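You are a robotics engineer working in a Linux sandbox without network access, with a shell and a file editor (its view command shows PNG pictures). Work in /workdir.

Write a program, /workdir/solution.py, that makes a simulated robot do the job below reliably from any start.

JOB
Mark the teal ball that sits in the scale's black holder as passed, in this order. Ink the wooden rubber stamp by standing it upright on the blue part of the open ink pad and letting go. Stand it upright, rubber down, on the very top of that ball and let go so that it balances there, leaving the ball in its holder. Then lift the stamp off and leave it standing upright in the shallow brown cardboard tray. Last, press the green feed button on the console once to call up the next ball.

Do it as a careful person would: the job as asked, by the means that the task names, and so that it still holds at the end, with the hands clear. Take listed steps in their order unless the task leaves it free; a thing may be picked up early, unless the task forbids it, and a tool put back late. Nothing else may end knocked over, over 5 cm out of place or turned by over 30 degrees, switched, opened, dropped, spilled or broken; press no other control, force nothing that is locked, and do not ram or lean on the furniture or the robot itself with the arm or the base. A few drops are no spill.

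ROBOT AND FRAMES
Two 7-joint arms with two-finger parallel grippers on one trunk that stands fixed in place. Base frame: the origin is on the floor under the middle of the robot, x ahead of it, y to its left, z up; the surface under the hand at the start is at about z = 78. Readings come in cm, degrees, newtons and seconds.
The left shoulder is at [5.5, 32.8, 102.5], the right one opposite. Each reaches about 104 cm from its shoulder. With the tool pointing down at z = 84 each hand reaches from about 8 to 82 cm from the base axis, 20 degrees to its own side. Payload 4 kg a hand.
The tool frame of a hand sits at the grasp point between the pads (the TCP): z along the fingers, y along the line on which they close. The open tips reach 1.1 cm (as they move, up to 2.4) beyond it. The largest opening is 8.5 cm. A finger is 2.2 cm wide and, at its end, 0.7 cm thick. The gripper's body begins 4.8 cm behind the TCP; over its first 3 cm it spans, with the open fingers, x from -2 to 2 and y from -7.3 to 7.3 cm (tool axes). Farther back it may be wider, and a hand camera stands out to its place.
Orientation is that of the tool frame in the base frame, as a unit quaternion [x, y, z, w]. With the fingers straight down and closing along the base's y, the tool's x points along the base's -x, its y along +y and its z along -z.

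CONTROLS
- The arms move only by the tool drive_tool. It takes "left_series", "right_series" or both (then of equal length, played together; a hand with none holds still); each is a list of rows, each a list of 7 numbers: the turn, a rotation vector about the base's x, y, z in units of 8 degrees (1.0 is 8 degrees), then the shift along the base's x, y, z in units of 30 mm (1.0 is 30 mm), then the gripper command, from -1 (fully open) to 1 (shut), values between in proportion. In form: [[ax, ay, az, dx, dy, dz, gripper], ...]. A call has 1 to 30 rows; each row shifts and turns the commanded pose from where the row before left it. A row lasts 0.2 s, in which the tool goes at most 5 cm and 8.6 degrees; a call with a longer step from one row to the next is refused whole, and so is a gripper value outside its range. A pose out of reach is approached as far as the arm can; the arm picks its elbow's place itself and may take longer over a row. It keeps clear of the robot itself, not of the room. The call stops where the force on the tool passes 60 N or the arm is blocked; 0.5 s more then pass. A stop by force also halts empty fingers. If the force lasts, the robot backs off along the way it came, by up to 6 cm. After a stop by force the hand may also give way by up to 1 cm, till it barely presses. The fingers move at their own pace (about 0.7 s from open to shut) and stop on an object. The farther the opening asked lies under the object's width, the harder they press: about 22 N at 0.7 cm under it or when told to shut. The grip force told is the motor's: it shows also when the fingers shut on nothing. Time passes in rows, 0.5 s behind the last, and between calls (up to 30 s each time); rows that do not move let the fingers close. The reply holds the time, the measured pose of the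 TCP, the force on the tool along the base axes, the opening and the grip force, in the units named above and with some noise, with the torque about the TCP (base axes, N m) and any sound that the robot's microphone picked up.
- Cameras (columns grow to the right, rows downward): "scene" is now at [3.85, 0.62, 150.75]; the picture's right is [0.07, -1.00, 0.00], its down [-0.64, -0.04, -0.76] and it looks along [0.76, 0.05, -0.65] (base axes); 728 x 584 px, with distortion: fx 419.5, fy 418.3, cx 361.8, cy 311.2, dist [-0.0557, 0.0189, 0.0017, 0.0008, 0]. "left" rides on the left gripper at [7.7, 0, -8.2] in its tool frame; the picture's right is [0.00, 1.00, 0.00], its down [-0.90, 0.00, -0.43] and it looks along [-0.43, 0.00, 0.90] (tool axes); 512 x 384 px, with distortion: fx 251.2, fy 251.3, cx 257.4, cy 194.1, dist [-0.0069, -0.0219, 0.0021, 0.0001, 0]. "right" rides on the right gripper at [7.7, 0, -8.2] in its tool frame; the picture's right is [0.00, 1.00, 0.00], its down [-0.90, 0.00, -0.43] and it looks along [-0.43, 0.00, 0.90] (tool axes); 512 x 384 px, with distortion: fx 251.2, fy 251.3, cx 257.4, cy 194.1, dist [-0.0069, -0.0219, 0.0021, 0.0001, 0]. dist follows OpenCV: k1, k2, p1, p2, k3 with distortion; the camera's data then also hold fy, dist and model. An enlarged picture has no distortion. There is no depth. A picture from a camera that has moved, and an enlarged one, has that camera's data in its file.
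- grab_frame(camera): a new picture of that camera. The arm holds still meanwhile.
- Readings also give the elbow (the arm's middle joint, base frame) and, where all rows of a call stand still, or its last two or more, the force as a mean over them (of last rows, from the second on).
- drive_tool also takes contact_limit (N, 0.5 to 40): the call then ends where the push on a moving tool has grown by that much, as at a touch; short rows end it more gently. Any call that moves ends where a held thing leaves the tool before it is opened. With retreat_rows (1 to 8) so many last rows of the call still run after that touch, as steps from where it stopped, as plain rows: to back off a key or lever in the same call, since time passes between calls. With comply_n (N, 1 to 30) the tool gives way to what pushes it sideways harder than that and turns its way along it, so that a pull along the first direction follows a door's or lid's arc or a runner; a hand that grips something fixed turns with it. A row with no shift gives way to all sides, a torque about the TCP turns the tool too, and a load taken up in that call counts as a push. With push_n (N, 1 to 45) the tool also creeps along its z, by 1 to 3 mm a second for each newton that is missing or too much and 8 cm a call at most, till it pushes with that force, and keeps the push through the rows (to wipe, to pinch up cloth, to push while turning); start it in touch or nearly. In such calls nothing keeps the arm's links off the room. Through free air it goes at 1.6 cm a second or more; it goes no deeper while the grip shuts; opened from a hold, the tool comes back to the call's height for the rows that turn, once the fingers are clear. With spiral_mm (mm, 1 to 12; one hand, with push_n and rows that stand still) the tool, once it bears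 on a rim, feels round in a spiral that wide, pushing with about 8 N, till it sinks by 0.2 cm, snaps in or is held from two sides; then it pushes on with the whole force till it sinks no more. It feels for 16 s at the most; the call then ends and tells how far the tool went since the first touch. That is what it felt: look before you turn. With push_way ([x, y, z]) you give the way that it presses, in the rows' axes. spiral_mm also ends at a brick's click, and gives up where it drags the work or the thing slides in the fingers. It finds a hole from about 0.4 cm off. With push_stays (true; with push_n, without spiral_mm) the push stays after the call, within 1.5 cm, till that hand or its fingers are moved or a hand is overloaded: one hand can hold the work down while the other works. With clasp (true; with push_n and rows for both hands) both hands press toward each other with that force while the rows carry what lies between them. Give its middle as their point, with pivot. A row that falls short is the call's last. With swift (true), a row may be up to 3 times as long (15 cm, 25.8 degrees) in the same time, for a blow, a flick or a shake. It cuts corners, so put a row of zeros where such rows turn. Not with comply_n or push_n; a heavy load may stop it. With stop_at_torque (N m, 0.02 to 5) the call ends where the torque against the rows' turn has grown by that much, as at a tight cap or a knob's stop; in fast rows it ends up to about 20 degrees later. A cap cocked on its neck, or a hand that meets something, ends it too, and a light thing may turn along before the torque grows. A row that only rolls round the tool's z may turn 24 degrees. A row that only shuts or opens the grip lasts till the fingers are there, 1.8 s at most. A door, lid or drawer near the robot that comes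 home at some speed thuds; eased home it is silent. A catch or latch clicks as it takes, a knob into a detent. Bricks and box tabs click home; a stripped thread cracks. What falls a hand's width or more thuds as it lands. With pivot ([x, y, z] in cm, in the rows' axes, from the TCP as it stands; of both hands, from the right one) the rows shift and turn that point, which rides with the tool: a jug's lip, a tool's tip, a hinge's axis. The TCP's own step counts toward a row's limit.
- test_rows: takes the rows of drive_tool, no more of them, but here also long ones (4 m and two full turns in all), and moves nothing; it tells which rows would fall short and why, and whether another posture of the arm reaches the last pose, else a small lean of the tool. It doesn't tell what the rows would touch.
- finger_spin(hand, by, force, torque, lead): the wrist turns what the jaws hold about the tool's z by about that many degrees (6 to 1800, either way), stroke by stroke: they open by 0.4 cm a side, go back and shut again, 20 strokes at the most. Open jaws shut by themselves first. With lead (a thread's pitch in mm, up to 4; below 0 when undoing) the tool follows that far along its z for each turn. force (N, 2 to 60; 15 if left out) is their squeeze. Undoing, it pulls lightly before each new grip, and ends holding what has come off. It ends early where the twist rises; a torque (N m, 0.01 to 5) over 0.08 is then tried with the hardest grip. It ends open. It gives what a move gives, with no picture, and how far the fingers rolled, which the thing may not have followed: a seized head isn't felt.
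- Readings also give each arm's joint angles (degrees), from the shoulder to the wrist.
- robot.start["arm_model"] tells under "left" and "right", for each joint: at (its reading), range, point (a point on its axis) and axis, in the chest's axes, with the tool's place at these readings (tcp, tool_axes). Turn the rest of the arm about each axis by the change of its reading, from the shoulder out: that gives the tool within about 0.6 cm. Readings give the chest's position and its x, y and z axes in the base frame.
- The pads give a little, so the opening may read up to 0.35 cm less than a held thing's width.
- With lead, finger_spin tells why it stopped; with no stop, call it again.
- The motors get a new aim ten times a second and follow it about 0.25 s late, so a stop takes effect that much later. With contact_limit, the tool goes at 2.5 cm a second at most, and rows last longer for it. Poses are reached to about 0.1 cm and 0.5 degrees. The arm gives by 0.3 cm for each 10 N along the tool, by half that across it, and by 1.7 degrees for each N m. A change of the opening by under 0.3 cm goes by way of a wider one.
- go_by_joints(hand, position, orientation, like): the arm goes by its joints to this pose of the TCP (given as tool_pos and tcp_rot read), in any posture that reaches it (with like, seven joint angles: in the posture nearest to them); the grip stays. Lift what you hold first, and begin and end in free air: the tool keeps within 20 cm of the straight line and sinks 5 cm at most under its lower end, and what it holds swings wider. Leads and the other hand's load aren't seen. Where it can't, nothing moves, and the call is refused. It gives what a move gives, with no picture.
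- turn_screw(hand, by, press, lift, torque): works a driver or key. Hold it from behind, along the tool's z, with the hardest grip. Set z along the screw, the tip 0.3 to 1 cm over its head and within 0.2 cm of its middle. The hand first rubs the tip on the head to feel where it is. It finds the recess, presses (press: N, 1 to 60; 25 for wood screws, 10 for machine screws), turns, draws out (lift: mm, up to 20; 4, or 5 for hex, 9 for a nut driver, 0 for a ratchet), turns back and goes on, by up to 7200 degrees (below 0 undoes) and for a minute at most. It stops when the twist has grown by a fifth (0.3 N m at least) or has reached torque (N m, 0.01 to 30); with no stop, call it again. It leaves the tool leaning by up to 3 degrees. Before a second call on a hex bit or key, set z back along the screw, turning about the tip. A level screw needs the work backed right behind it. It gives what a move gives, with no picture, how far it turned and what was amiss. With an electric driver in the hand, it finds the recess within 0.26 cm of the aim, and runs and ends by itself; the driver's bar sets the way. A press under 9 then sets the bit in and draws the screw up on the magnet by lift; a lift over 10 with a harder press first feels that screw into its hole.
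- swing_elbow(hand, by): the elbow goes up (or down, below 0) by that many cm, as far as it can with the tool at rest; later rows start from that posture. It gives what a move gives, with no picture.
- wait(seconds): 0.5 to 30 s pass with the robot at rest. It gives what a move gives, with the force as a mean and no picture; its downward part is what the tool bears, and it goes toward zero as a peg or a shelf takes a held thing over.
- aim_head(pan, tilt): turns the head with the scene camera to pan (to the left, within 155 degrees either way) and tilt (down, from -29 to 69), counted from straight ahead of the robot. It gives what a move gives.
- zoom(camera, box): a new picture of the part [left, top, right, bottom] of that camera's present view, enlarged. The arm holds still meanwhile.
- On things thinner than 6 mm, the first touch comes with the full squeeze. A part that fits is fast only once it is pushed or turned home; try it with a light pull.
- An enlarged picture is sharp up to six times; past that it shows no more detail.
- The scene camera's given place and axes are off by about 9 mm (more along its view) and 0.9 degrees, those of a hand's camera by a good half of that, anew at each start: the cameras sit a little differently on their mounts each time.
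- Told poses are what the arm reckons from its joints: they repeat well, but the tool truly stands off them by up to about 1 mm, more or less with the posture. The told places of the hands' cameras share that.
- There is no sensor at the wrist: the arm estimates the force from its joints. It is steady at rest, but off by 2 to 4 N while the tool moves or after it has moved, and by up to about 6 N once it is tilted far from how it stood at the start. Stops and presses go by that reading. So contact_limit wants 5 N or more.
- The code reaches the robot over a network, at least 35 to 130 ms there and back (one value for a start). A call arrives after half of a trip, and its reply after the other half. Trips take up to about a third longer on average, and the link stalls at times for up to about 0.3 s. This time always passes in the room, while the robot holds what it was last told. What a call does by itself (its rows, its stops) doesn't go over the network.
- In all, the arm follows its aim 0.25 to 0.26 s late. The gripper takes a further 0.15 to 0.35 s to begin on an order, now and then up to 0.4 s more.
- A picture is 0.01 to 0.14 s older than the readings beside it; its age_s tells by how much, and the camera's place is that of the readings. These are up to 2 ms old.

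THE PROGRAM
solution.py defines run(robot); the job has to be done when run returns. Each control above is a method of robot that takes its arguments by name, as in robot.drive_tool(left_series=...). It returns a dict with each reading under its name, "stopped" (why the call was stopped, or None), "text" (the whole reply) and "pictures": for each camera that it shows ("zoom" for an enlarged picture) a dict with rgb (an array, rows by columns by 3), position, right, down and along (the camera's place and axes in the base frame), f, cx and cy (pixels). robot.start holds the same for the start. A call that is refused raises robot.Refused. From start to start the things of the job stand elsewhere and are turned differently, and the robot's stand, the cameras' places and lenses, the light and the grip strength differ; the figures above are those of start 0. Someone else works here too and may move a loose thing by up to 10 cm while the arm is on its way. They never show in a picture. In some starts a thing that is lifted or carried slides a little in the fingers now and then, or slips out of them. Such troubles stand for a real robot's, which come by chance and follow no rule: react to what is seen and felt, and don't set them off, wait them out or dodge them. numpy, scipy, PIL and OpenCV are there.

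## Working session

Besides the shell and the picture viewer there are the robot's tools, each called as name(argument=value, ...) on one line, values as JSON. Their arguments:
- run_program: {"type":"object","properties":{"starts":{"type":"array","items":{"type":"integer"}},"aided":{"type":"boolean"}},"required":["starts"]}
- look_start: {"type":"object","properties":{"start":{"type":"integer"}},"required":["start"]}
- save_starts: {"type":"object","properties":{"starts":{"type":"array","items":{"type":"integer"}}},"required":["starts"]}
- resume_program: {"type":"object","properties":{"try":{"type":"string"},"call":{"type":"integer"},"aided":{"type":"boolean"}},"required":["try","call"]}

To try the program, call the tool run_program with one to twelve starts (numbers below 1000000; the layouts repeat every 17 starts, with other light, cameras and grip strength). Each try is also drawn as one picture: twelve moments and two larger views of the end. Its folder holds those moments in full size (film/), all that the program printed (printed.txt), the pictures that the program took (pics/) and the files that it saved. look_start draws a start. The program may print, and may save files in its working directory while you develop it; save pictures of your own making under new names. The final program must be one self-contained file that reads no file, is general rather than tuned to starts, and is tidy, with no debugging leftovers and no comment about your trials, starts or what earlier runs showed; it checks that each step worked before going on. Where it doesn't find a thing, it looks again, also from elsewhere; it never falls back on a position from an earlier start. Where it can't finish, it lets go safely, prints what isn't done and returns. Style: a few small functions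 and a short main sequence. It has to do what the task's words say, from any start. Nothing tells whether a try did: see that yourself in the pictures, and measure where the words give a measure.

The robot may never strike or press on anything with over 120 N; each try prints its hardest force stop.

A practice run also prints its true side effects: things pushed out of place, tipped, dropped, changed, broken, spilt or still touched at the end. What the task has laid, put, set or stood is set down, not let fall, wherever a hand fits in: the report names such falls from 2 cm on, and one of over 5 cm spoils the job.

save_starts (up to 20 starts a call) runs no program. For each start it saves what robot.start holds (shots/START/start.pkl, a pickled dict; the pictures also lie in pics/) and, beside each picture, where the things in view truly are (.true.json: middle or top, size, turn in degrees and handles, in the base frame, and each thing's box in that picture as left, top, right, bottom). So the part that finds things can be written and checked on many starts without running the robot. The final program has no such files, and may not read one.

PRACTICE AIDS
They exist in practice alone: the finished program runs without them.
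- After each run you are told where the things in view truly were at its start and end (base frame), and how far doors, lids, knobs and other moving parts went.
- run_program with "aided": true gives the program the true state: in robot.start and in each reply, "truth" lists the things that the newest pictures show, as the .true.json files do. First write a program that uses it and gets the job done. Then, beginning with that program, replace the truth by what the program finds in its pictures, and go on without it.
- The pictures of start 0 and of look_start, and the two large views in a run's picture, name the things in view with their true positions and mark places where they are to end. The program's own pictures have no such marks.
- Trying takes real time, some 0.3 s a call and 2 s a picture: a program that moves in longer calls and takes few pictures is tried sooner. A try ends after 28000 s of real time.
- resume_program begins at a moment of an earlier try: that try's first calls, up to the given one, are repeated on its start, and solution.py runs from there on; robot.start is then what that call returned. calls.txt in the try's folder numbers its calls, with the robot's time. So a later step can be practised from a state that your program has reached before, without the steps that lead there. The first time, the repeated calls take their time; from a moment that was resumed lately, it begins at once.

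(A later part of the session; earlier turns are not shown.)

View /workdir/dev/a.png

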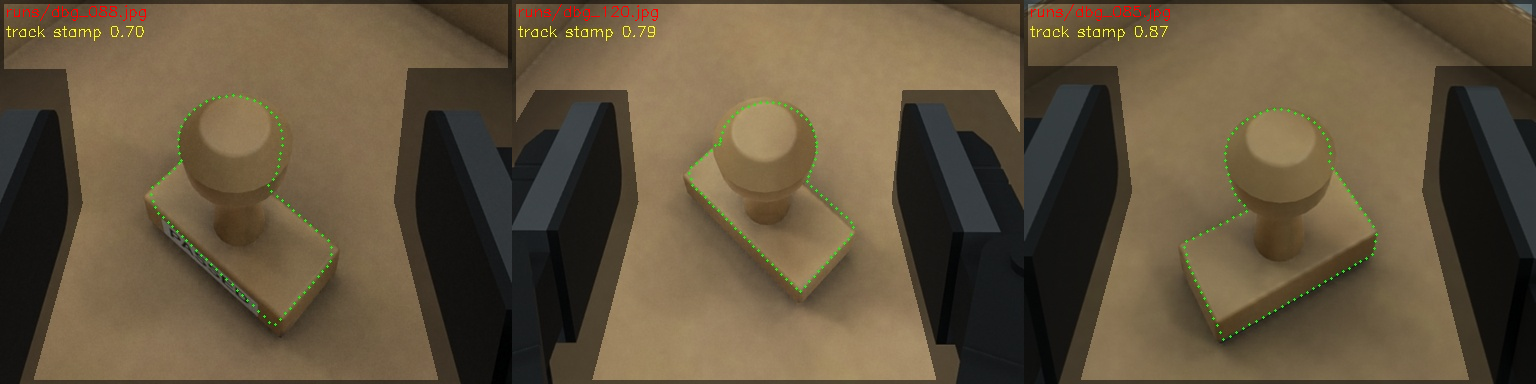

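run_program(starts=[19,23,24,25,27,28], aided=true)

```text
start 19: the program ran to its end; ended at 218 s after 131 calls; force stops 0; side effects: none; picture: runs/014_start19/film.png
truly, at the start (base frame, cm): rubber stamp middle [36.8, -11.0, 81.7], turned 110.0 degrees; ink pad top [42.7, 4.9, 79.4], turned 68.0 degrees; soccer ball middle [69.8, -21.9, 113.0], turned -90.0 degrees; box lid top [46.4, 30.8, 78.4], turned 90.0 degrees; feed button middle [65.8, 13.5, 83.9], slid to -0.0 (shut 0.0, open 0.4); scale ball holder middle [69.9, -21.9, 100.5], slid to 0.06 (shut -0.1, open 0.4); box lid middle [46.4, 30.8, 80.0], turned 90.0 degrees; calibrate button middle [65.8, -0.6, 83.9], slid to -0.0 (shut 0.0, open 0.4); emergency stop middle [72.9, -4.5, 85.9], slid to 0.0 (shut 0.0, open 0.8); main switch middle [66.6, 20.5, 84.5], turned to 90.0 degrees (shut 0.0, open 90.0); air valve lever middle [69.1, 32.0, 84.0], turned to 90.0 degrees (shut 0.0, open 90.0); tare button middle [65.8, 4.1, 83.9], slid to -0.0 (shut 0.0, open 0.4); ink pad middle [39.3, 6.2, 78.8], turned 68.0 degrees
truly, at the end (base frame, cm): rubber stamp middle [46.8, 30.6, 82.1], turned -30.0 degrees; ink pad top [42.7, 4.9, 79.4], turned 68.0 degrees; soccer ball middle [69.8, -21.9, 113.0], turned -90.0 degrees; box lid top [46.4, 30.8, 78.4], turned 90.0 degrees; feed button middle [65.8, 13.5, 83.9], slid to -0.0 (shut 0.0, open 0.4); reset button middle [65.8, 8.8, 83.9], slid to -0.0 (shut 0.0, open 0.4); main switch middle [66.6, 20.5, 84.5], turned to 90.0 degrees (shut 0.0, open 90.0); tare button middle [65.8, 4.1, 83.9], slid to -0.0 (shut 0.0, open 0.4); calibrate button middle [65.8, -0.6, 83.9], slid to -0.0 (shut 0.0, open 0.4); emergency stop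 middle [72.9, -4.5, 85.9], slid to 0.0 (shut 0.0, open 0.8); air valve lever middle [69.1, 32.0, 84.0], turned to 90.0 degrees (shut 0.0, open 90.0); ink pad middle [39.3, 6.2, 78.8], turned 68.0 degrees; box lid middle [46.4, 30.8, 80.0], turned 90.0 degrees; ball stand middle [90.0, 17.0, 79.4], turned -90.0 degrees; test weight middle [81.0, 36.3, 80.9], turned -90.0 degrees; scale ball holder middle [69.9, -21.9, 100.5], slid to 0.06 (shut -0.1, open 0.4)
truly, parts that move: feed button slides from 0 (shut) to 4 (open) mm: -0 at the start, -0 to 4 on the way, -0 at the end; scale ball holder slides from -1 (shut) to 4 (open) mm: 0.6 at the start, 0.6 to 0.7 on the way, 0.6 at the end; calibrate button slides from 0 (shut) to 4 (open) mm: -0 at the start, -0 to -0 on the way, -0 at the end; emergency stop slides from 0 (shut) to 8 (open) mm: 0 at the start, 0 to 0 on the way, 0 at the end; main switch turns from 0 (shut) to 90 (open) degrees: 90 at the start, 90 to 90 on the way, 90 at the end; air valve lever turns from 0 (shut) to 90 (open) degrees: 90 at the start, 90 to 90 on the way, 90 at the end; tare button slides from 0 (shut) to 4 (open) mm: -0 at the start, -0 to -0 on the way, -0 at the end; reset button slides from 0 (shut) to 4 (open) mm: -0 at the start, -0 to -0 on the way, -0 at the end
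ink_stamp: the stamp slipped out of the fingers
cpu 28

start 23: the program ran to its end; ended at 173 s after 108 calls; force stops 0; side effects: none; picture: runs/014_start23/film.png
truly, at the start (base frame, cm): rubber stamp middle [35.5, -6.1, 81.7], turned -175.0 degrees; ink pad top [45.5, -4.0, 79.4], turned -68.0 degrees; soccer ball middle [69.8, -21.9, 113.0], turned -90.0 degrees; box lid top [44.7, 36.3, 78.4], turned 110.0 degrees; feed button middle [65.8, 13.5, 83.9], slid to -0.0 (shut 0.0, open 0.4); scale ball holder middle [69.9, -21.9, 100.5], slid to 0.06 (shut -0.1, open 0.4); box lid middle [44.7, 36.3, 80.0], turned 110.0 degrees; ink pad middle [48.9, -2.6, 78.8], turned -68.0 degrees; calibrate button middle [65.8, -0.6, 83.9], slid to -0.0 (shut 0.0, open 0.4); emergency stop middle [72.9, -4.5, 85.9], slid to 0.0 (shut 0.0, open 0.8); main switch middle [66.6, 20.5, 84.5], turned to 90.0 degrees (shut 0.0, open 90.0); air valve lever middle [69.1, 32.0, 84.0], turned to 90.0 degrees (shut 0.0, open 90.0); tare button middle [65.8, 4.1, 83.9], slid to -0.0 (shut 0.0, open 0.4)
truly, at the end (base frame, cm): rubber stamp middle [44.8, 36.5, 82.1], turned 170.0 degrees; ink pad top [45.5, -4.0, 79.4], turned -68.0 degrees; soccer ball middle [69.8, -21.9, 113.0], turned -90.0 degrees; box lid top [44.7, 36.3, 78.4], turned 110.0 degrees; feed button middle [65.8, 13.5, 83.9], slid to -0.0 (shut 0.0, open 0.4); reset button middle [65.8, 8.8, 83.9], slid to -0.0 (shut 0.0, open 0.4); tare button middle [65.8, 4.1, 83.9], slid to -0.0 (shut 0.0, open 0.4); main switch middle [66.6, 20.5, 84.5], turned to 90.0 degrees (shut 0.0, open 90.0); calibrate button middle [65.8, -0.6, 83.9], slid to -0.0 (shut 0.0, open 0.4); emergency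 stop middle [72.9, -4.5, 85.9], slid to 0.0 (shut 0.0, open 0.8); air valve lever middle [69.1, 32.0, 84.0], turned to 90.0 degrees (shut 0.0, open 90.0); ink pad middle [48.8, -2.6, 78.8], turned -68.0 degrees; ball stand middle [90.0, 17.0, 79.4], turned -90.0 degrees; test weight middle [81.0, 35.2, 80.9], turned -90.0 degrees; scale ball holder middle [69.9, -21.9, 100.5], slid to 0.06 (shut -0.1, open 0.4); box lid middle [44.7, 36.3, 80.0], turned 110.0 degrees
truly, parts that move: feed button slides from 0 (shut) to 4 (open) mm: -0 at the start, -0 to 4 on the way, -0 at the end; scale ball holder slides from -1 (shut) to 4 (open) mm: 0.6 at the start, 0.6 to 0.6 on the way, 0.6 at the end; calibrate button slides from 0 (shut) to 4 (open) mm: -0 at the start, -0 to -0 on the way, -0 at the end; emergency stop slides from 0 (shut) to 8 (open) mm: 0 at the start, 0 to 0 on the way, 0 at the end; main switch turns from 0 (shut) to 90 (open) degrees: 90 at the start, 90 to 90 on the way, 90 at the end; air valve lever turns from 0 (shut) to 90 (open) degrees: 90 at the start, 90 to 90 on the way, 90 at the end; tare button slides from 0 (shut) to 4 (open) mm: -0 at the start, -0 to -0 on the way, -0 at the end; reset button slides from 0 (shut) to 4 (open) mm: -0 at the start, -0 to -0 on the way, -0 at the end

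cpu 15

start 24: the program ran to its end; ended at 193 s after 114 calls; force stops 0; side effects: none; picture: runs/014_start24/film.png
truly, at the start (base frame, cm): rubber stamp middle [34.7, -9.3, 81.7], turned 125.0 degrees; ink pad top [44.7, 1.3, 79.4], turned -84.0 degrees; soccer ball middle [69.8, -16.9, 113.0], turned -90.0 degrees; box lid top [43.5, 32.9, 78.4], turned 106.0 degrees; feed button middle [65.8, 18.5, 83.9], slid to -0.0 (shut 0.0, open 0.4); scale ball holder middle [69.9, -16.9, 100.5], slid to 0.06 (shut -0.1, open 0.4); box lid middle [43.5, 32.9, 80.0], turned 106.0 degrees; main switch middle [66.6, 25.5, 84.5], turned to 90.0 degrees (shut 0.0, open 90.0); ink pad middle [48.3, 1.7, 78.8], turned -84.0 degrees; air valve lever middle [69.1, 37.0, 84.0], turned to 90.0 degrees (shut 0.0, open 90.0); emergency stop middle [72.9, 0.5, 85.9], slid to 0.0 (shut 0.0, open 0.8); calibrate button middle [65.8, 4.4, 83.9], slid to -0.0 (shut 0.0, open 0.4); index card middle [43.0, -48.0, 78.1], turned -87.0 degrees
truly, at the end (base frame, cm): rubber stamp middle [43.4, 32.5, 82.1], turned 163.0 degrees; ink pad top [44.7, 1.4, 79.4], turned -84.0 degrees; soccer ball middle [69.8, -16.9, 113.0], turned -90.0 degrees; box lid top [43.4, 32.8, 78.4], turned 106.0 degrees; feed button middle [65.8, 18.5, 83.9], slid to -0.0 (shut 0.0, open 0.4); reset button middle [65.8, 13.8, 83.9], slid to -0.0 (shut 0.0, open 0.4); main switch middle [66.6, 25.5, 84.5], turned to 90.0 degrees (shut 0.0, open 90.0); tare button middle [65.8, 9.1, 83.9], slid to -0.0 (shut 0.0, open 0.4); calibrate button middle [65.8, 4.4, 83.9], slid to -0.0 (shut 0.0, open 0.4); emergency stop middle [72.9, 0.5, 85.9], slid to 0.0 (shut 0.0, open 0.8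); air valve lever middle [69.1, 37.0, 84.0], turned to 90.0 degrees (shut 0.0, open 90.0); ink pad middle [48.2, 1.7, 78.8], turned -84.0 degrees; box lid middle [43.4, 32.8, 80.0], turned 106.0 degrees; ball stand middle [90.0, 22.0, 79.4], turned -90.0 degrees; test weight middle [76.3, 45.5, 80.9], turned -90.0 degrees; scale ball holder middle [69.9, -16.9, 100.5], slid to 0.06 (shut -0.1, open 0.4)
truly, parts that move: feed button slides from 0 (shut) to 4 (open) mm: -0 at the start, -0 to 4 on the way, -0 at the end; scale ball holder slides from -1 (shut) to 4 (open) mm: 0.6 at the start, 0.6 to 0.7 on the way, 0.6 at the end; main switch turns from 0 (shut) to 90 (open) degrees: 90 at the start, 90 to 90 on the way, 90 at the end; air valve lever turns from 0 (shut) to 90 (open) degrees: 90 at the start, 90 to 90 on the way, 90 at the end; emergency stop slides from 0 (shut) to 8 (open) mm: 0 at the start, 0 to 0 on the way, 0 at the end; calibrate button slides from 0 (shut) to 4 (open) mm: -0 at the start, -0 to -0 on the way, -0 at the end; tare button slides from 0 (shut) to 4 (open) mm: -0 at the start, -0 to -0 on the way, -0 at the end; reset button slides from 0 (shut) to 4 (open) mm: -0 at the start, -0 to -0 on the way, -0 at the end

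cpu 18

start 25: the program ran to its end; ended at 303 s after 174 calls; force stops 0; side effects: none; picture: runs/014_start25/film.png
truly, at the start (base frame, cm): rubber stamp middle [42.6, -19.2, 81.7], turned 70.0 degrees; ink pad top [48.8, -2.0, 79.4], turned -160.0 degrees; soccer ball middle [74.8, -16.9, 113.0], turned -90.0 degrees; box lid top [52.0, 20.8, 78.4], turned -90.0 degrees; feed button middle [70.8, 18.5, 83.9], slid to -0.0 (shut 0.0, open 0.4); index card middle [48.0, -48.0, 78.1], turned -87.0 degrees; index card middle [48.0, -65.0, 78.1], turned -92.0 degrees; box lid middle [52.0, 20.8, 80.0], turned -90.0 degrees; lid middle [71.0, -80.0, 99.0], turned -90.0 degrees; scale ball holder middle [74.9, -16.9, 100.5], slid to 0.06 (shut -0.1, open 0.4)
truly, at the end (base frame, cm): rubber stamp middle [52.0, 20.9, 82.1], turned 90.0 degrees; ink pad top [48.8, -2.0, 79.4], turned -160.0 degrees; soccer ball middle [74.8, -16.9, 113.0], turned -90.0 degrees; box lid top [52.0, 20.8, 78.4], turned -90.0 degrees; feed button middle [70.8, 18.5, 83.9], slid to -0.0 (shut 0.0, open 0.4); reset button middle [70.8, 13.8, 83.9], slid to -0.0 (shut 0.0, open 0.4); main switch middle [71.6, 25.5, 84.5], turned to 90.0 degrees (shut 0.0, open 90.0); tare button middle [70.8, 9.1, 83.9], slid to -0.0 (shut 0.0, open 0.4); calibrate button middle [70.8, 4.4, 83.9], slid to -0.0 (shut 0.0, open 0.4); emergency stop middle [77.9, 0.5, 85.9], slid to 0.0 (shut 0.0, open 0.8); box lid middle [52.0, 20.8, 80.0], turned -90.0 degrees; air valve lever middle [74.1, 37.0, 84.0], turned to 90.0 degrees (shut 0.0, open 90.0); test weight middle [86.0, 32.3, 80.9], turned -90.0 degrees; ball stand middle [95.0, 22.0, 79.4], turned -90.0 degrees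; ink pad middle [50.0, -5.4, 78.8], turned -160.0 degrees; pressure gauge middle [69.8, 43.7, 79.1], turned -92.0 degrees
truly, parts that move: feed button slides from 0 (shut) to 4 (open) mm: -0 at the start, -0 to 4 on the way, -0 at the end; scale ball holder slides from -1 (shut) to 4 (open) mm: 0.6 at the start, 0.6 to 0.7 on the way, 0.6 at the end; calibrate button slides from 0 (shut) to 4 (open) mm: -0 at the start, -0 to -0 on the way, -0 at the end; emergency stop slides from 0 (shut) to 8 (open) mm: 0 at the start, 0 to 0 on the way, 0 at the end; tare button slides from 0 (shut) to 4 (open) mm: -0 at the start, -0 to -0 on the way, -0 at the end; reset button slides from 0 (shut) to 4 (open) mm: -0 at the start, -0 to -0 on the way, -0 at the end; main switch turns from 0 (shut) to 90 (open) degrees: 90 at the start, 90 to 90 on the way, 90 at the end; air valve lever turns from 0 (shut) to 90 (open) degrees: 90 at the start, 90 to 90 on the way, 90 at the end
ink_stamp: the stamp slipped out of the fingers
ink_stamp: the arm cannot get there
ink_stamp: go_by_joints was refused: it found no way there; nothing moved
cpu 27

start 27: the program ran to its end; ended at 157 s after 103 calls; force stops 0; side effects: none; picture: runs/014_start27/film.png
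truly, at the start (base frame, cm): rubber stamp middle [45.7, -9.8, 81.7], turned -82.0 degrees; ink pad top [56.2, 0.5, 79.4], turned -94.0 degrees; soccer ball middle [79.8, -21.9, 113.0], turned -90.0 degrees; box lid top [54.7, 29.6, 78.4], turned -87.0 degrees; feed button middle [75.8, 13.5, 83.9], slid to -0.0 (shut 0.0, open 0.4); scale ball holder middle [79.9, -21.9, 100.5], slid to 0.06 (shut -0.1, open 0.4); box lid middle [54.7, 29.6, 80.0], turned -87.0 degrees; ink pad middle [59.8, 0.3, 78.8], turned -94.0 degrees
truly, at the end (base frame, cm): rubber stamp middle [54.6, 29.7, 82.1], turned 3.0 degrees; ink pad top [56.2, 0.5, 79.4], turned -94.0 degrees; soccer ball middle [79.8, -21.9, 113.0], turned -90.0 degrees; box lid top [54.7, 29.6, 78.4], turned -87.0 degrees; feed button middle [75.8, 13.5, 83.9], slid to -0.0 (shut 0.0, open 0.4); reset button middle [75.8, 8.8, 83.9], slid to -0.0 (shut 0.0, open 0.4); main switch middle [76.6, 20.5, 84.5], turned to 90.0 degrees (shut 0.0, open 90.0); tare button middle [75.8, 4.1, 83.9], slid to -0.0 (shut 0.0, open 0.4); calibrate button middle [75.8, -0.6, 83.9], slid to -0.0 (shut 0.0, open 0.4); emergency stop middle [82.9, -4.5, 85.9], slid to 0.0 (shut 0.0, open 0.8); air valve lever middle [79.1, 32.0, 84.0], turned to 90.0 degrees (shut 0.0, open 90.0); ink pad middle [59.8, 0.3, 78.8], turned -94.0 degrees; box lid middle [54.7, 29.6, 80.0], turned -87.0 degrees; ball stand middle [100.0, 17.0, 79.4], turned -90.0 degrees; test weight middle [86.0, 40.5, 80.9], turned -90.0 degrees; test weight middle [94.0, 40.5, 80.4], turned -90.0 degrees
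truly, parts that move: feed button slides from 0 (shut) to 4 (open) mm: -0 at the start, -0 to 4 on the way, -0 at the end; scale ball holder slides from -1 (shut) to 4 (open) mm: 0.6 at the start, 0.6 to 0.7 on the way, 0.6 at the end; calibrate button slides from 0 (shut) to 4 (open) mm: -0 at the start, -0 to -0 on the way, -0 at the end; emergency stop slides from 0 (shut) to 8 (open) mm: 0 at the start, 0 to 0 on the way, 0 at the end; tare button slides from 0 (shut) to 4 (open) mm: -0 at the start, -0 to -0 on the way, -0 at the end; reset button slides from 0 (shut) to 4 (open) mm: -0 at the start, -0 to -0 on the way, -0 at the end; main switch turns from 0 (shut) to 90 (open) degrees: 90 at the start, 90 to 90 on the way, 90 at the end; air valve lever turns from 0 (shut) to 90 (open) degrees: 90 at the start, 90 to 90 on the way, 90 at the end

cpu 16

start 28: the program ran to its end; ended at 156 s after 101 calls; force stops 0; side effects: none; picture: runs/014_start28/film.png
truly, at the start (base frame, cm): rubber stamp middle [51.9, -21.3, 81.7], turned 56.0 degrees; ink pad top [55.5, -5.7, 79.4], turned 67.0 degrees; soccer ball middle [79.8, -16.9, 113.0], turned -90.0 degrees; box lid top [52.2, 30.2, 78.4], turned 4.0 degrees; feed button middle [75.8, 18.5, 83.9], slid to -0.0 (shut 0.0, open 0.4); index card middle [53.0, -48.0, 78.1], turned -87.0 degrees; box lid middle [52.2, 30.2, 80.0], turned 4.0 degrees; index card middle [53.0, -65.0, 78.1], turned -92.0 degrees
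truly, at the end (base frame, cm): rubber stamp middle [52.3, 30.1, 82.1], turned 168.0 degrees; ink pad top [55.5, -5.7, 79.4], turned 67.0 degrees; soccer ball middle [79.8, -16.9, 113.0], turned -90.0 degrees; box lid top [52.2, 30.2, 78.4], turned 4.0 degrees; feed button middle [75.8, 18.5, 83.9], slid to -0.0 (shut 0.0, open 0.4); reset button middle [75.8, 13.8, 83.9], slid to -0.0 (shut 0.0, open 0.4); main switch middle [76.6, 25.5, 84.5], turned to 90.0 degrees (shut 0.0, open 90.0); tare button middle [75.8, 9.1, 83.9], slid to -0.0 (shut 0.0, open 0.4); calibrate button middle [75.8, 4.4, 83.9], slid to -0.0 (shut 0.0, open 0.4); emergency stop middle [82.9, 0.5, 85.9], slid to 0.0 (shut 0.0, open 0.8); air valve lever middle [79.1, 37.0, 84.0], turned to 90.0 degrees (shut 0.0, open 90.0); box lid middle [52.2, 30.2, 80.0], turned 4.0 degrees; test weight middle [91.0, 33.0, 80.9], turned -90.0 degrees; ball stand middle [100.0, 22.0, 79.4], turned -90.0 degrees; ink pad middle [52.2, -4.3, 78.8], turned 67.0 degrees; pressure gauge middle [75.0, 44.4, 79.1], turned -90.0 degrees
truly, parts that move: feed button slides from 0 (shut) to 4 (open) mm: -0 at the start, -0 to 4 on the way, -0 at the end; scale ball holder slides from -1 (shut) to 4 (open) mm: 0.6 at the start, 0.6 to 0.7 on the way, 0.6 at the end; calibrate button slides from 0 (shut) to 4 (open) mm: -0 at the start, -0 to -0 on the way, -0 at the end; emergency stop slides from 0 (shut) to 8 (open) mm: 0 at the start, 0 to 0 on the way, 0 at the end; tare button slides from 0 (shut) to 4 (open) mm: -0 at the start, -0 to -0 on the way, -0 at the end; reset button slides from 0 (shut) to 4 (open) mm: -0 at the start, -0 to -0 on the way, -0 at the end; main switch turns from 0 (shut) to 90 (open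) degrees: 90 at the start, 90 to 90 on the way, 90 at the end; air valve lever turns from 0 (shut) to 90 (open) degrees: 90 at the start, 90 to 90 on the way, 90 at the end

cpu 15
```

```bash
cd /workdir; cat dev/lg.sh; sh dev/lg.sh 014_start25 28 130 190
```

```text
# usage: lg.sh run from to
awk -v a=$2 -v b=$3 '{n=($1==">>")?$2:$1; if (n+0==n) cur=n+0; if (cur>=a && cur<=b) print}' runs/$1/log.txt | sed -e 's/  */ /g; s/\[ /[/g; s/stopped in row.*/STOP/' | cut -c1-${4:-150}
28 go_by 46.2 [39.13 -0.96 108.11] [35 14 -31 91 -147 -71 100] gap 9.5@4 F [-0.3, 1.2, -0.4] w 5.45 like 1 
 29 detect ink pad 0.93 at [48.79 -1.99 79.31] d tilt 0.1 err [-0.01 0.01] yaw -160/-160.0 cpu 0.7
 >> 29 pick_up
 30 detect stamp 0.88 at [42.7 -19.56 77.6 ] d tilt 1.8 err [0.05 -0.26 -0.4 ] yaw 73/70.0 tilt 0 cpu 3.9
31 go_by 52.6 [33.8 -15.17 106.33] [27 -1 -28 110 -154 -69 90] gap 8.8@5 F [1.2, 1.1, -0.1] w 5.45 like 2 
 32 detect stamp 0.92 at [42.58 -19.21 77.45] d tilt 0.2 err [-0.03 -0.01 -0.55] yaw 71/70.0 tilt 0 cpu 0.4
 32 grip heading -1 pitch 90 x_z 0.00 in stamp [0. -0. 5.7] 5.4 cpu 4.9
33 go_by 56.2 [53.7 -9.46 113.91] [30 4 -15 109 -118 -38 79] gap 11.0@1 F [-1.1, -1.3, -0.9] w 5.45 like 1 
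34 go_by 58.8 [58.96 -0.73 115.52] [35 9 0 109 -82 -7 68] gap 8.1@1 F [-0.4, 0.8, -2.3] w 5.45 like 1 
35 go_by 61.2 [53.1 -0.81 103.9 ] [40 14 16 108 -46 25 58] gap 7.3@8 F [0.4, 0.6, -1.3] w 5.45 like 0 
36 go_by 63.8 [42.5 -19.23 93.71] [41 19 27 107 -10 56 47] gap 4.5@8 F [0.6, 2.3, -2.6] w 5.45 like 3 
 37 track stamp 0.92 at [42.56 -19.32 77.8 ] d [0.05 -0.15 -0.2 ] tilt 0.7 err [-0.03 -0.09 -0.2 ] yaw 71/70.0 tilt 0 cpu 0.1
38 drive 66.9 [42.54 -19.18 87.63] [40 25 26 113 -15 46 51] gap 4.6@8 F [1.3, 0.5, -0.5] w 5.45 15 
 39 track stamp 0.93 at [42.57 -19.35 77.76] d [-0.02 -0.08 -0.24] tilt 0.2 err [-0.02 -0.14 -0.24] yaw 71/70.0 tilt 0 cpu 0.1
40 drive 69.2 [42.63 -19.23 83.74] [38 29 24 115 -17 39 53] gap 4.8@8 F [0.8, 1.7, 0.6] w 5.45 15 
41 drive 71.1 [42.62 -19.24 83.77] [38 29 24 115 -17 39 53] gap 4.8@8 F [0.4, 1.6, 0.8] w 2.92 
42 drive 72.0 [42.67 -19.27 88.25] [40 24 26 112 -14 47 50] gap 4.7@8 F [-0.4, 1.8, -1.3] w 2.92 
 43 held stamp 0.87 at [42.6 -19.35 82.38] d [-0.05 -0.07 -0.1 ] tilt 1.3 err [-0.02 -0.03 -0.13] yaw 71/70.0 tilt 1 cpu 0.1
 43 swing stamp 0.89 at [42.6 -19.35 82.38] d [-0.05 -0.07 -0.1 ] tilt 1.3 err [-0.01 -0.03 -0.12] yaw 71/70.0 tilt 1 cpu 0.3
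 >> 43 carry
44 go_by 74.6 [46.99 -11.26 89.1 ] [46 32 27 97 -16 55 23] gap 9.9@5 F [1.8, 0.6, -1.1] w 0.0 like 0 
ink_stamp: the stamp slipped out of the fingers
 >> 44 free_hand
45 drive 76.5 [46.97 -11.27 89.08] [46 32 27 97 -16 55 23] gap 9.9@5 F [1.7, 1.4, -1.0] w 2.0 
46 drive 78.4 [46.97 -11.27 89.08] [46 32 27 97 -16 55 23] gap 9.9@5 F [1.9, 1.3, -1.0] w 5.41 
 >> 46 ink_stamp
 >> 46 pick_up
 47 detect stamp 0.82 at [47.58 -15.19 79.46] d tilt 94.7 err [-0.03 -0.31 -0.54] yaw 46/46.0 tilt 94 cpu 0.7
 47 detect stamp 0.82 at [47.6 -15.07 79.68] d tilt 95.4 err [-0.01 -0.19 -0.37] yaw 46/46.0 tilt 94 cpu 0.9
48 go_by 82.5 [42.91 -10.14 95.7 ] [59 22 30 99 -4 60 -10] gap 5.6@5 F [-0.7, 0.6, -1.1] w 5.41 like 1 
49 go_by 85.1 [39.95 -10.31 101.98] [68 13 28 100 11 64 -46] gap 8.0@5 F [1.0, 0.5, -1.6] w 5.41 like 1 
50 go_by 87.5 [38.34 -11.46 108.11] [78 4 27 102 24 69 -80] gap 8.8@5 F [0.5, 1.3, -1.2] w 5.41 like 2 
 51 detect stamp 0.95 at [47.7 -14.91 79.39] d tilt 95.4 err [0.1 -0.02 -0.66] yaw 46/46.0 tilt 94 cpu 0.6
 51 grip heading 137 pitch 85 x_z 0.09 in stamp [0.15 1.09 3.2 ] 3.6 cpu 2.7
52 go_by 91.6 [39.65 -12.2 104.56] [68 10 26 100 15 68 -37] gap 9.7@5 F [0.5, 2.1, 0.4] w 5.41 like 1 
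53 go_by 94.8 [41.38 -12.98 101.12] [60 15 28 98 6 67 7] gap 7.8@5 F [0.8, 1.2, 0.3] w 5.41 like 0 
54 go_by 97.7 [43.83 -13.84 97.81] [50 21 25 96 -2 66 50] gap 8.4@5 F [-0.3, 0.2, -1.7] w 5.41 like 3 
55 go_by 100.7 [46.85 -15.22 94.38] [45 27 32 94 -14 65 96] gap 8.6@8 F [-0.6, 1.5, -0.4] w 5.41 like 2 
56 go_by 103.5 [50.35 -17.41 90.93] [33 32 26 92 -20 64 137] gap 4.7@9 F [-0.5, 1.0, 0.1] w 5.41 like 4 
 57 track stamp 0.95 at [47.71 -14.9 79.68] d [0.12 -0.03 -0.45] tilt 95.1 err [0.12 -0. -0.35] yaw 47/46.0 tilt 94 cpu 0.1
58 drive 106.6 [50.17 -17.28 84.87] [31 37 23 96 -22 54 139] gap 4.8@9 F [1.1, 1.6, -0.6] w 5.41 15 
 59 track stamp 0.92 at [47.68 -14.88 79.72] d [0.02 -0.03 -0.38] tilt 94.5 err [0.08 0. -0.27] yaw 46/46.0 tilt 94 cpu 0.1
60 drive 109.1 [50.05 -17.05 80.81] [31 41 22 98 -25 48 141] gap 3.1@0 F [-0.2, 0.3, 0.2] w 3.61 15 
61 drive 110.5 [50.05 -17.02 80.96] [31 41 22 98 -25 48 141] gap 3.2@0 F [0.2, 0.9, 0.3] w 1.52 
62 drive 111.4 [49.99 -17.05 85.39] [33 36 24 96 -23 55 139] gap 5.2@9 F [0.7, 2.1, -1.7] w 1.52 
 63 held stamp 0.89 at [47.64 -14.85 84.27] d [0.08 0.02 -0.19] tilt 94.1 err [0.07 0.07 -0.1 ] yaw 47/47.0 tilt 94 cpu 0.1
 63 swing stamp 0.90 at [47.66 -14.85 84.26] d [0.1 0.02 -0.2 ] tilt 94.1 err [0.09 0.07 -0.11] yaw 47/47.0 tilt 94 cpu 0.3
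 >> 63 carry
ink_stamp: the arm cannot get there
 >> 63 free_hand
 >> 63 carry
64 go_by 115.1 [53.47 -9.92 85.69] [42 45 31 81 -25 66 112] gap 3.4@1 F [0.8, -0.6, -1.8] w 1.52 like 2 
65 go_by 117.3 [55.81 -2.47 85.74] [45 53 33 64 -28 76 84] gap 5.3@1 F [1.4, 1.6, -0.3] w 1.52 like 2 
66 go_by 119.4 [57.94 3.02 85.49] [42 60 32 47 -33 85 56] gap 5.1@14 F [0.3, 0.6, -1.4] w 1.52 like 2 
 >> 66 set_down
 67 held stamp 0.91 at [58.57 5.99 84.05] d [-0.02 -0.08 -0.06] tilt 88.8 err [0. -0.08 -0.18] yaw -15/-15.0 tilt 89 cpu 0.1
 67 swing stamp 0.94 at [58.57 5.98 84.04] d [-0.02 -0.08 -0.06] tilt 88.8 err [-0. -0.08 -0.18] yaw -15/-15.0 tilt 89 cpu 0.3
68 drive 122.0 [58. 3.13 81.79] [43 62 31 50 -33 80 57] gap 2.7@14 F [-0.2, 0.1, -0.8] w 1.52 10 
69 drive 125.6 [58.06 3.13 80.69] [42 63 31 50 -33 79 58] gap 2.0@14 F [0.0, 0.4, 0.7] w 1.52 5 STOP
70 drive 127.1 [58.06 3.13 80.69] [43 63 31 50 -33 79 58] gap 2.0@14 F [0.3, 0.4, 0.0] w 5.36 
71 drive 128.6 [58.74 2.87 90.62] [40 59 30 40 -31 92 54] gap 6.4@1 F [-0.1, 2.2, -0.8] w 5.36 
72 wait 130.6 [58.74 2.88 90.62] [40 59 30 40 -31 92 54] gap 6.4@1 F [0.4, 2.1, -0.5] w 5.36 
 >> 72 ink_stamp
 >> 72 pick_up
 72 grip heading 44 pitch 56 x_z -0.56 in stamp [-0.43 1.22 7.04] 4.8 cpu 0.3
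73 go_by 133.1 [58.64 6.13 92.11] [42 53 31 51 -39 81 29] gap 6.0@1 F [-1.0, 1.2, -1.1] w 5.36 like 1 
74 go_by 135.1 [58.77 8.31 94.19] [43 47 31 63 -46 70 4] gap 6.2@1 F [0.0, 0.0, -0.6] w 5.36 like 0 
75 go_by 137.1 [58.73 8.6 94.76] [45 43 32 75 -54 60 -21] gap 6.1@12 F [0.5, 1.6, -2.3] w 5.36 like 1 
76 go_by 139.1 [58.48 7.17 94.99] [47 38 32 87 -61 48 -46] gap 5.9@12 F [0.4, 0.6, -3.1] w 5.36 like 2 
77 go_by 141.2 [57.19 3.22 92.91] [48 34 32 99 -69 37 -70] gap 9.6@12 F [1.2, 1.6, -1.2] w 5.36 like 0 
78 go_by 143.2 [54.4 -2.65 90.22] [47 30 28 112 -75 25 -95] gap 9.1@8 F [0.3, 0.5, -1.6] w 5.36 like 1 
 79 track stamp 0.94 at [58.99 6.58 78.97] d [0.3 0.48 -0.27] tilt 88.7 err [0.23 0.3 -0.45] yaw -15/-15.0 tilt 89 cpu 0.1
80 drive 146.3 [55.51 -1.36 84.53] [43 37 22 111 -91 21 -79] gap 5.2@2 F [-0.2, 2.5, -1.5] w 5.36 15 
 81 track stamp 0.94 at [58.92 6.52 79.16] d [0.3 0.44 -0.22] tilt 88.8 err [0.14 0.25 -0.26] yaw -15/-15.0 tilt 89 cpu 0.1
82 drive 148.6 [56.4 -0.46 80.72] [44 43 22 110 -107 23 -65] gap 1.4@2 F [0.4, 1.0, -1.1] w 4.76 15 
83 drive 150.1 [56.39 -0.47 80.71] [44 43 22 111 -107 23 -65] gap 1.3@2 F [0.8, 1.6, -1.0] w 3.08 
84 drive 151.1 [56.39 -0.53 85.22] [42 37 20 109 -88 20 -82] gap 5.8@2 F [1.1, 1.1, -3.4] w 3.08 
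 85 held stamp 0.80 at [58.83 6.23 83.84] d [0.18 0.14 -0.02] tilt 88.8 err [-0.03 0.16 -0.08] yaw -15/-14.0 tilt 89 cpu 0.1
 85 swing stamp 0.79 at [58.82 6.24 83.84] d [0.17 0.15 -0.02] tilt 88.7 err [-0.03 0.16 -0.08] yaw -15/-14.0 tilt 89 cpu 0.3
 >> 85 carry
86 go_by 151.1 [56.39 -0.53 85.22] [42 37 20 109 -88 20 -82] gap 5.8@2 F [1.1, 1.1, -3.4] w 3.08 like 29 
ink_stamp: go_by_joints was refused: it found no way there; nothing moved
 >> 86 free_hand
 >> 86 carry
87 go_by 155.8 [56.62 -5.04 87.97] [39 31 6 114 -80 -8 -55] gap 6.9@2 F [-0.3, 0.3, -2.0] w 3.08 like 0 
88 go_by 157.9 [57.5 -4.02 89.97] [36 34 -10 116 -70 -35 -29] gap 8.1@2 F [-0.4, 1.1, -1.9] w 3.08 like 0 
89 go_by 160.2 [56.54 2.89 89.66] [33 47 -32 113 -62 -65 1] gap 6.4@8 F [-0.2, 0.9, -2.0] w 3.08 like 1 
 >> 89 set_down
 90 held stamp 0.95 at [57.95 3.14 82.44] d [0.09 -0.06 -0.02] tilt 1.0 err [0.11 0.06 -0.06] yaw 75/76.0 tilt 1 cpu 0.1
 90 swing stamp 0.95 at [57.95 3.14 82.44] d [0.09 -0.06 -0.02] tilt 1.0 err [0.11 0.06 -0.06] yaw 75/76.0 tilt 1 cpu 0.3
91 drive 162.8 [56.27 2.9 85.88] [35 52 -29 114 -58 -69 -5] gap 4.5@2 F [0.2, -0.9, 0.5] w 3.08 10 
92 drive 165.8 [56.31 2.88 85.15] [35 54 -29 114 -56 -69 -6] gap 3.7@2 F [-0.4, -0.9, 0.9] w 3.08 5 STOP
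93 drive 167.3 [56.31 2.88 85.15] [35 54 -29 114 -57 -69 -6] gap 3.7@2 F [-0.5, -1.2, -0.2] w 5.45 
94 drive 168.9 [51.18 2.33 93.76] [37 40 -34 119 -69 -68 0] gap 8.0@8 F [-1.2, 0.7, -1.0] w 5.45 
95 wait 170.9 [51.21 2.33 93.74] [37 40 -34 119 -69 -68 0] gap 8.0@8 F [-1.7, 0.8, -1.2] w 5.45 
 >> 95 ink_stamp
 >> 95 pick_up
 95 grip heading -48 pitch 90 x_z -0.01 in stamp [0. 0. 5.7] 5.4 cpu 0.4
96 go_by 173.5 [54.18 15.17 93.37] [38 41 -26 106 -57 -42 8] gap 8.6@8 F [-0.3, 0.1, -2.3] w 5.45 like 2 
97 go_by 175.4 [55.63 24.26 95.28] [36 44 -23 93 -47 -19 20] gap 7.7@8 F [-1.0, -0.4, -0.9] w 5.45 like 1 
98 go_by 177.4 [55.49 27.49 95.55] [36 45 -17 82 -38 6 31] gap 7.9@8 F [-0.1, -0.1, -0.6] w 5.45 like 2 
99 go_by 179.5 [55.82 24.5 94.13] [35 47 -12 70 -22 31 36] gap 7.7@8 F [1.2, 0.8, -0.7] w 5.45 like 0 
100 go_by 181.5 [56.75 15.61 92.17] [35 48 -5 60 -12 56 46] gap 8.0@8 F [0.2, 1.3, -1.8] w 5.45 like 0 
101 go_by 183.5 [57.81 3.15 93.72] [35 50 -1 50 1 80 55] gap 7.9@8 F [0.9, 2.4, -1.4] w 5.45 like 0 
 102 track stamp 0.96 at [57.72 3. 77.74] d [-0.15 -0.12 -0.23] tilt 0.4 err [0.01 -0.07 -0.26] yaw 77/76.0 tilt 0 cpu 0.1
103 drive 186.5 [57.64 3.16 87.65] [34 52 -1 56 1 72 54] gap 6.8@14 F [0.7, 2.1, 1.4] w 5.45 15 
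 104 track stamp 0.92 at [57.72 2.99 77.73] d [0. -0.1 -0.27] tilt 0.2 err [0.02 -0.1 -0.27] yaw 76/76.0 tilt 0 cpu 0.1
105 drive 188.8 [57.73 3.17 83.68] [35 55 -1 58 2 68 54] gap 4.7@3 F [0.7, 0.8, -0.4] w 5.45 15 
106 drive 190.2 [57.7 3.12 83.7 ] [35 54 -1 59 2 67 54] gap 4.7@3 F [1.1, 0.1, -0.2] w 2.92 
107 drive 191.1 [57.77 3.2 88.28] [35 52 -1 55 2 73 54] gap 7.1@14 F [1.2, 0.9, -2.2] w 2.92 
 108 held stamp 0.93 at [57.75 3.07 82.41] d [-0.04 -0.13 -0.17] tilt 1.0 err [-0.03 -0.07 -0.09] yaw 76/76.0 tilt 0 cpu 0.1
 108 swing stamp 0.95 at [57.75 3.1 82.39] d [-0.05 -0.1 -0.19] tilt 0.5 err [-0.03 -0.08 -0.11] yaw 76/76.0 tilt 0 cpu 0.3
 >> 108 carry
109 go_by 193.4 [55.37 1.19 89.76] [41 46 11 65 -7 69 44] gap 9.8@3 F [2.6, 0.6, -2.6] w 2.92 like 0 
110 go_by 194.7 [52.49 -0.52 90.35] [46 42 20 74 -13 66 35] gap 10.6@12 F [0.7, 1.8, -2.2] w 2.92 like 2 
111 go_by 195.9 [48.84 -1.92 89.7 ] [52 39 28 83 -18 62 25] gap 9.9@5 F [0.4, 1.6, -1.2] w 2.92 like 2 
 112 track ink pad 0.92 at [48.79 -1.99 79.31] d [-0.01 -0.01 0. ] tilt 0.1 err [-0.11 -0.09] yaw -159/-160.0 cpu 0.1
 >> 112 set_down
 113 held stamp 0.95 at [48.65 -1.98 83.72] d [-0.18 0. -0.1 ] tilt 1.9 err [-0.03 -0.09 -0.18] yaw 33/33.0 tilt 2 cpu 0.1
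 113 swing stamp 0.96 at [48.65 -1.98 83.71] d [-0.19 0.01 -0.11] tilt 1.9 err [-0.03 -0.1 -0.19] yaw 33/33.0 tilt 2 cpu 0.3
114 drive 198.6 [48.67 -1.92 85.97] [53 40 27 88 -19 54 25] gap 6.8@2 F [1.2, 0.4, -1.0] w 2.92 10 
115 drive 201.3 [48.75 -1.98 85.26] [53 41 26 88 -19 54 25] gap 6.2@2 F [-0.3, 1.8, 1.7] w 2.92 5 STOP
116 drive 202.8 [48.75 -1.98 85.26] [53 41 26 88 -19 54 25] gap 6.2@2 F [-0.1, 1.7, 0.7] w 5.45 
117 drive 204.4 [48.54 -1.94 95.28] [53 34 28 80 -15 68 21] gap 7.9@5 F [0.6, -0.2, -0.2] w 5.45 
118 wait 206.4 [48.52 -1.97 95.29] [53 34 28 80 -15 68 21] gap 7.9@5 F [0.7, -0.4, -0.5] w 5.45 
 119 track stamp 0.96 at [48.66 -1.97 78.96] d [-0.07 0.04 -0.32] tilt 0.3 err [-0.13 -0.18 -0.44] yaw 33/33.0 tilt 0 cpu 0.1
 120 track ink pad 0.81 at [48.75 -2.01 79.29] d [-0.04 -0.02 -0.03] tilt 0.1 err [-0.05 -0.01] yaw -160/-160.0 cpu 0.1
 >> 120 free_hand
 >> 120 mark_ball
 >> 120 pick_up
 120 grip heading -12 pitch 27 x_z 0.89 in stamp [0. 0. 5.7] 5.4 cpu 1.0
121 go_by 210.5 [49.04 16.52 92.1 ] [53 36 14 89 -34 30 23] gap 8.4@5 F [-0.6, 1.9, -1.2] w 5.45 like 0 
122 go_by 213.1 [49.71 22.49 92.58] [54 38 0 98 -48 -6 18] gap 8.6@5 F [2.0, 1.0, -2.0] w 5.45 like 5 
123 go_by 215.7 [48.97 14.82 91.49] [54 40 -14 107 -73 -44 25] gap 8.6@3 F [-0.1, 1.1, -1.5] w 5.45 like 1 
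124 go_by 218.3 [43.67 -0.89 93.53] [54 41 -28 116 -92 -81 27] gap 8.7@4 F [0.3, 0.9, -0.6] w 5.45 like 1 
 125 track stamp 0.97 at [49.01 -1.97 79.08] d [0.28 -0.08 -0.24] tilt 0.7 err [0.25 -0.16 -0.32] yaw 33/33.0 tilt 0 cpu 0.1
126 drive 221.4 [46.99 -1.47 88.42] [52 48 -24 116 -85 -78 22] gap 7.7@3 F [0.4, 0.8, 0.4] w 5.45 15 
 127 track stamp 0.96 at [48.92 -1.95 79.25] d [-0.01 0. -0.04] tilt 0.6 err [0.16 -0.14 -0.15] yaw 33/33.0 tilt 0 cpu 0.1
128 drive 223.8 [48.83 -1.93 84.99] [51 53 -22 116 -80 -77 17] gap 5.0@3 F [-0.1, 1.0, -0.9] w 5.45 15 
129 drive 225.8 [48.87 -1.91 84.98] [51 53 -22 116 -80 -77 17] gap 5.1@3 F [-0.4, 0.2, 0.3] w 2.88 
130 drive 226.8 [48.87 -1.98 89.56] [50 46 -24 116 -84 -76 24] gap 9.1@3 F [-1.9, -0.6, -0.8] w 2.88 
```

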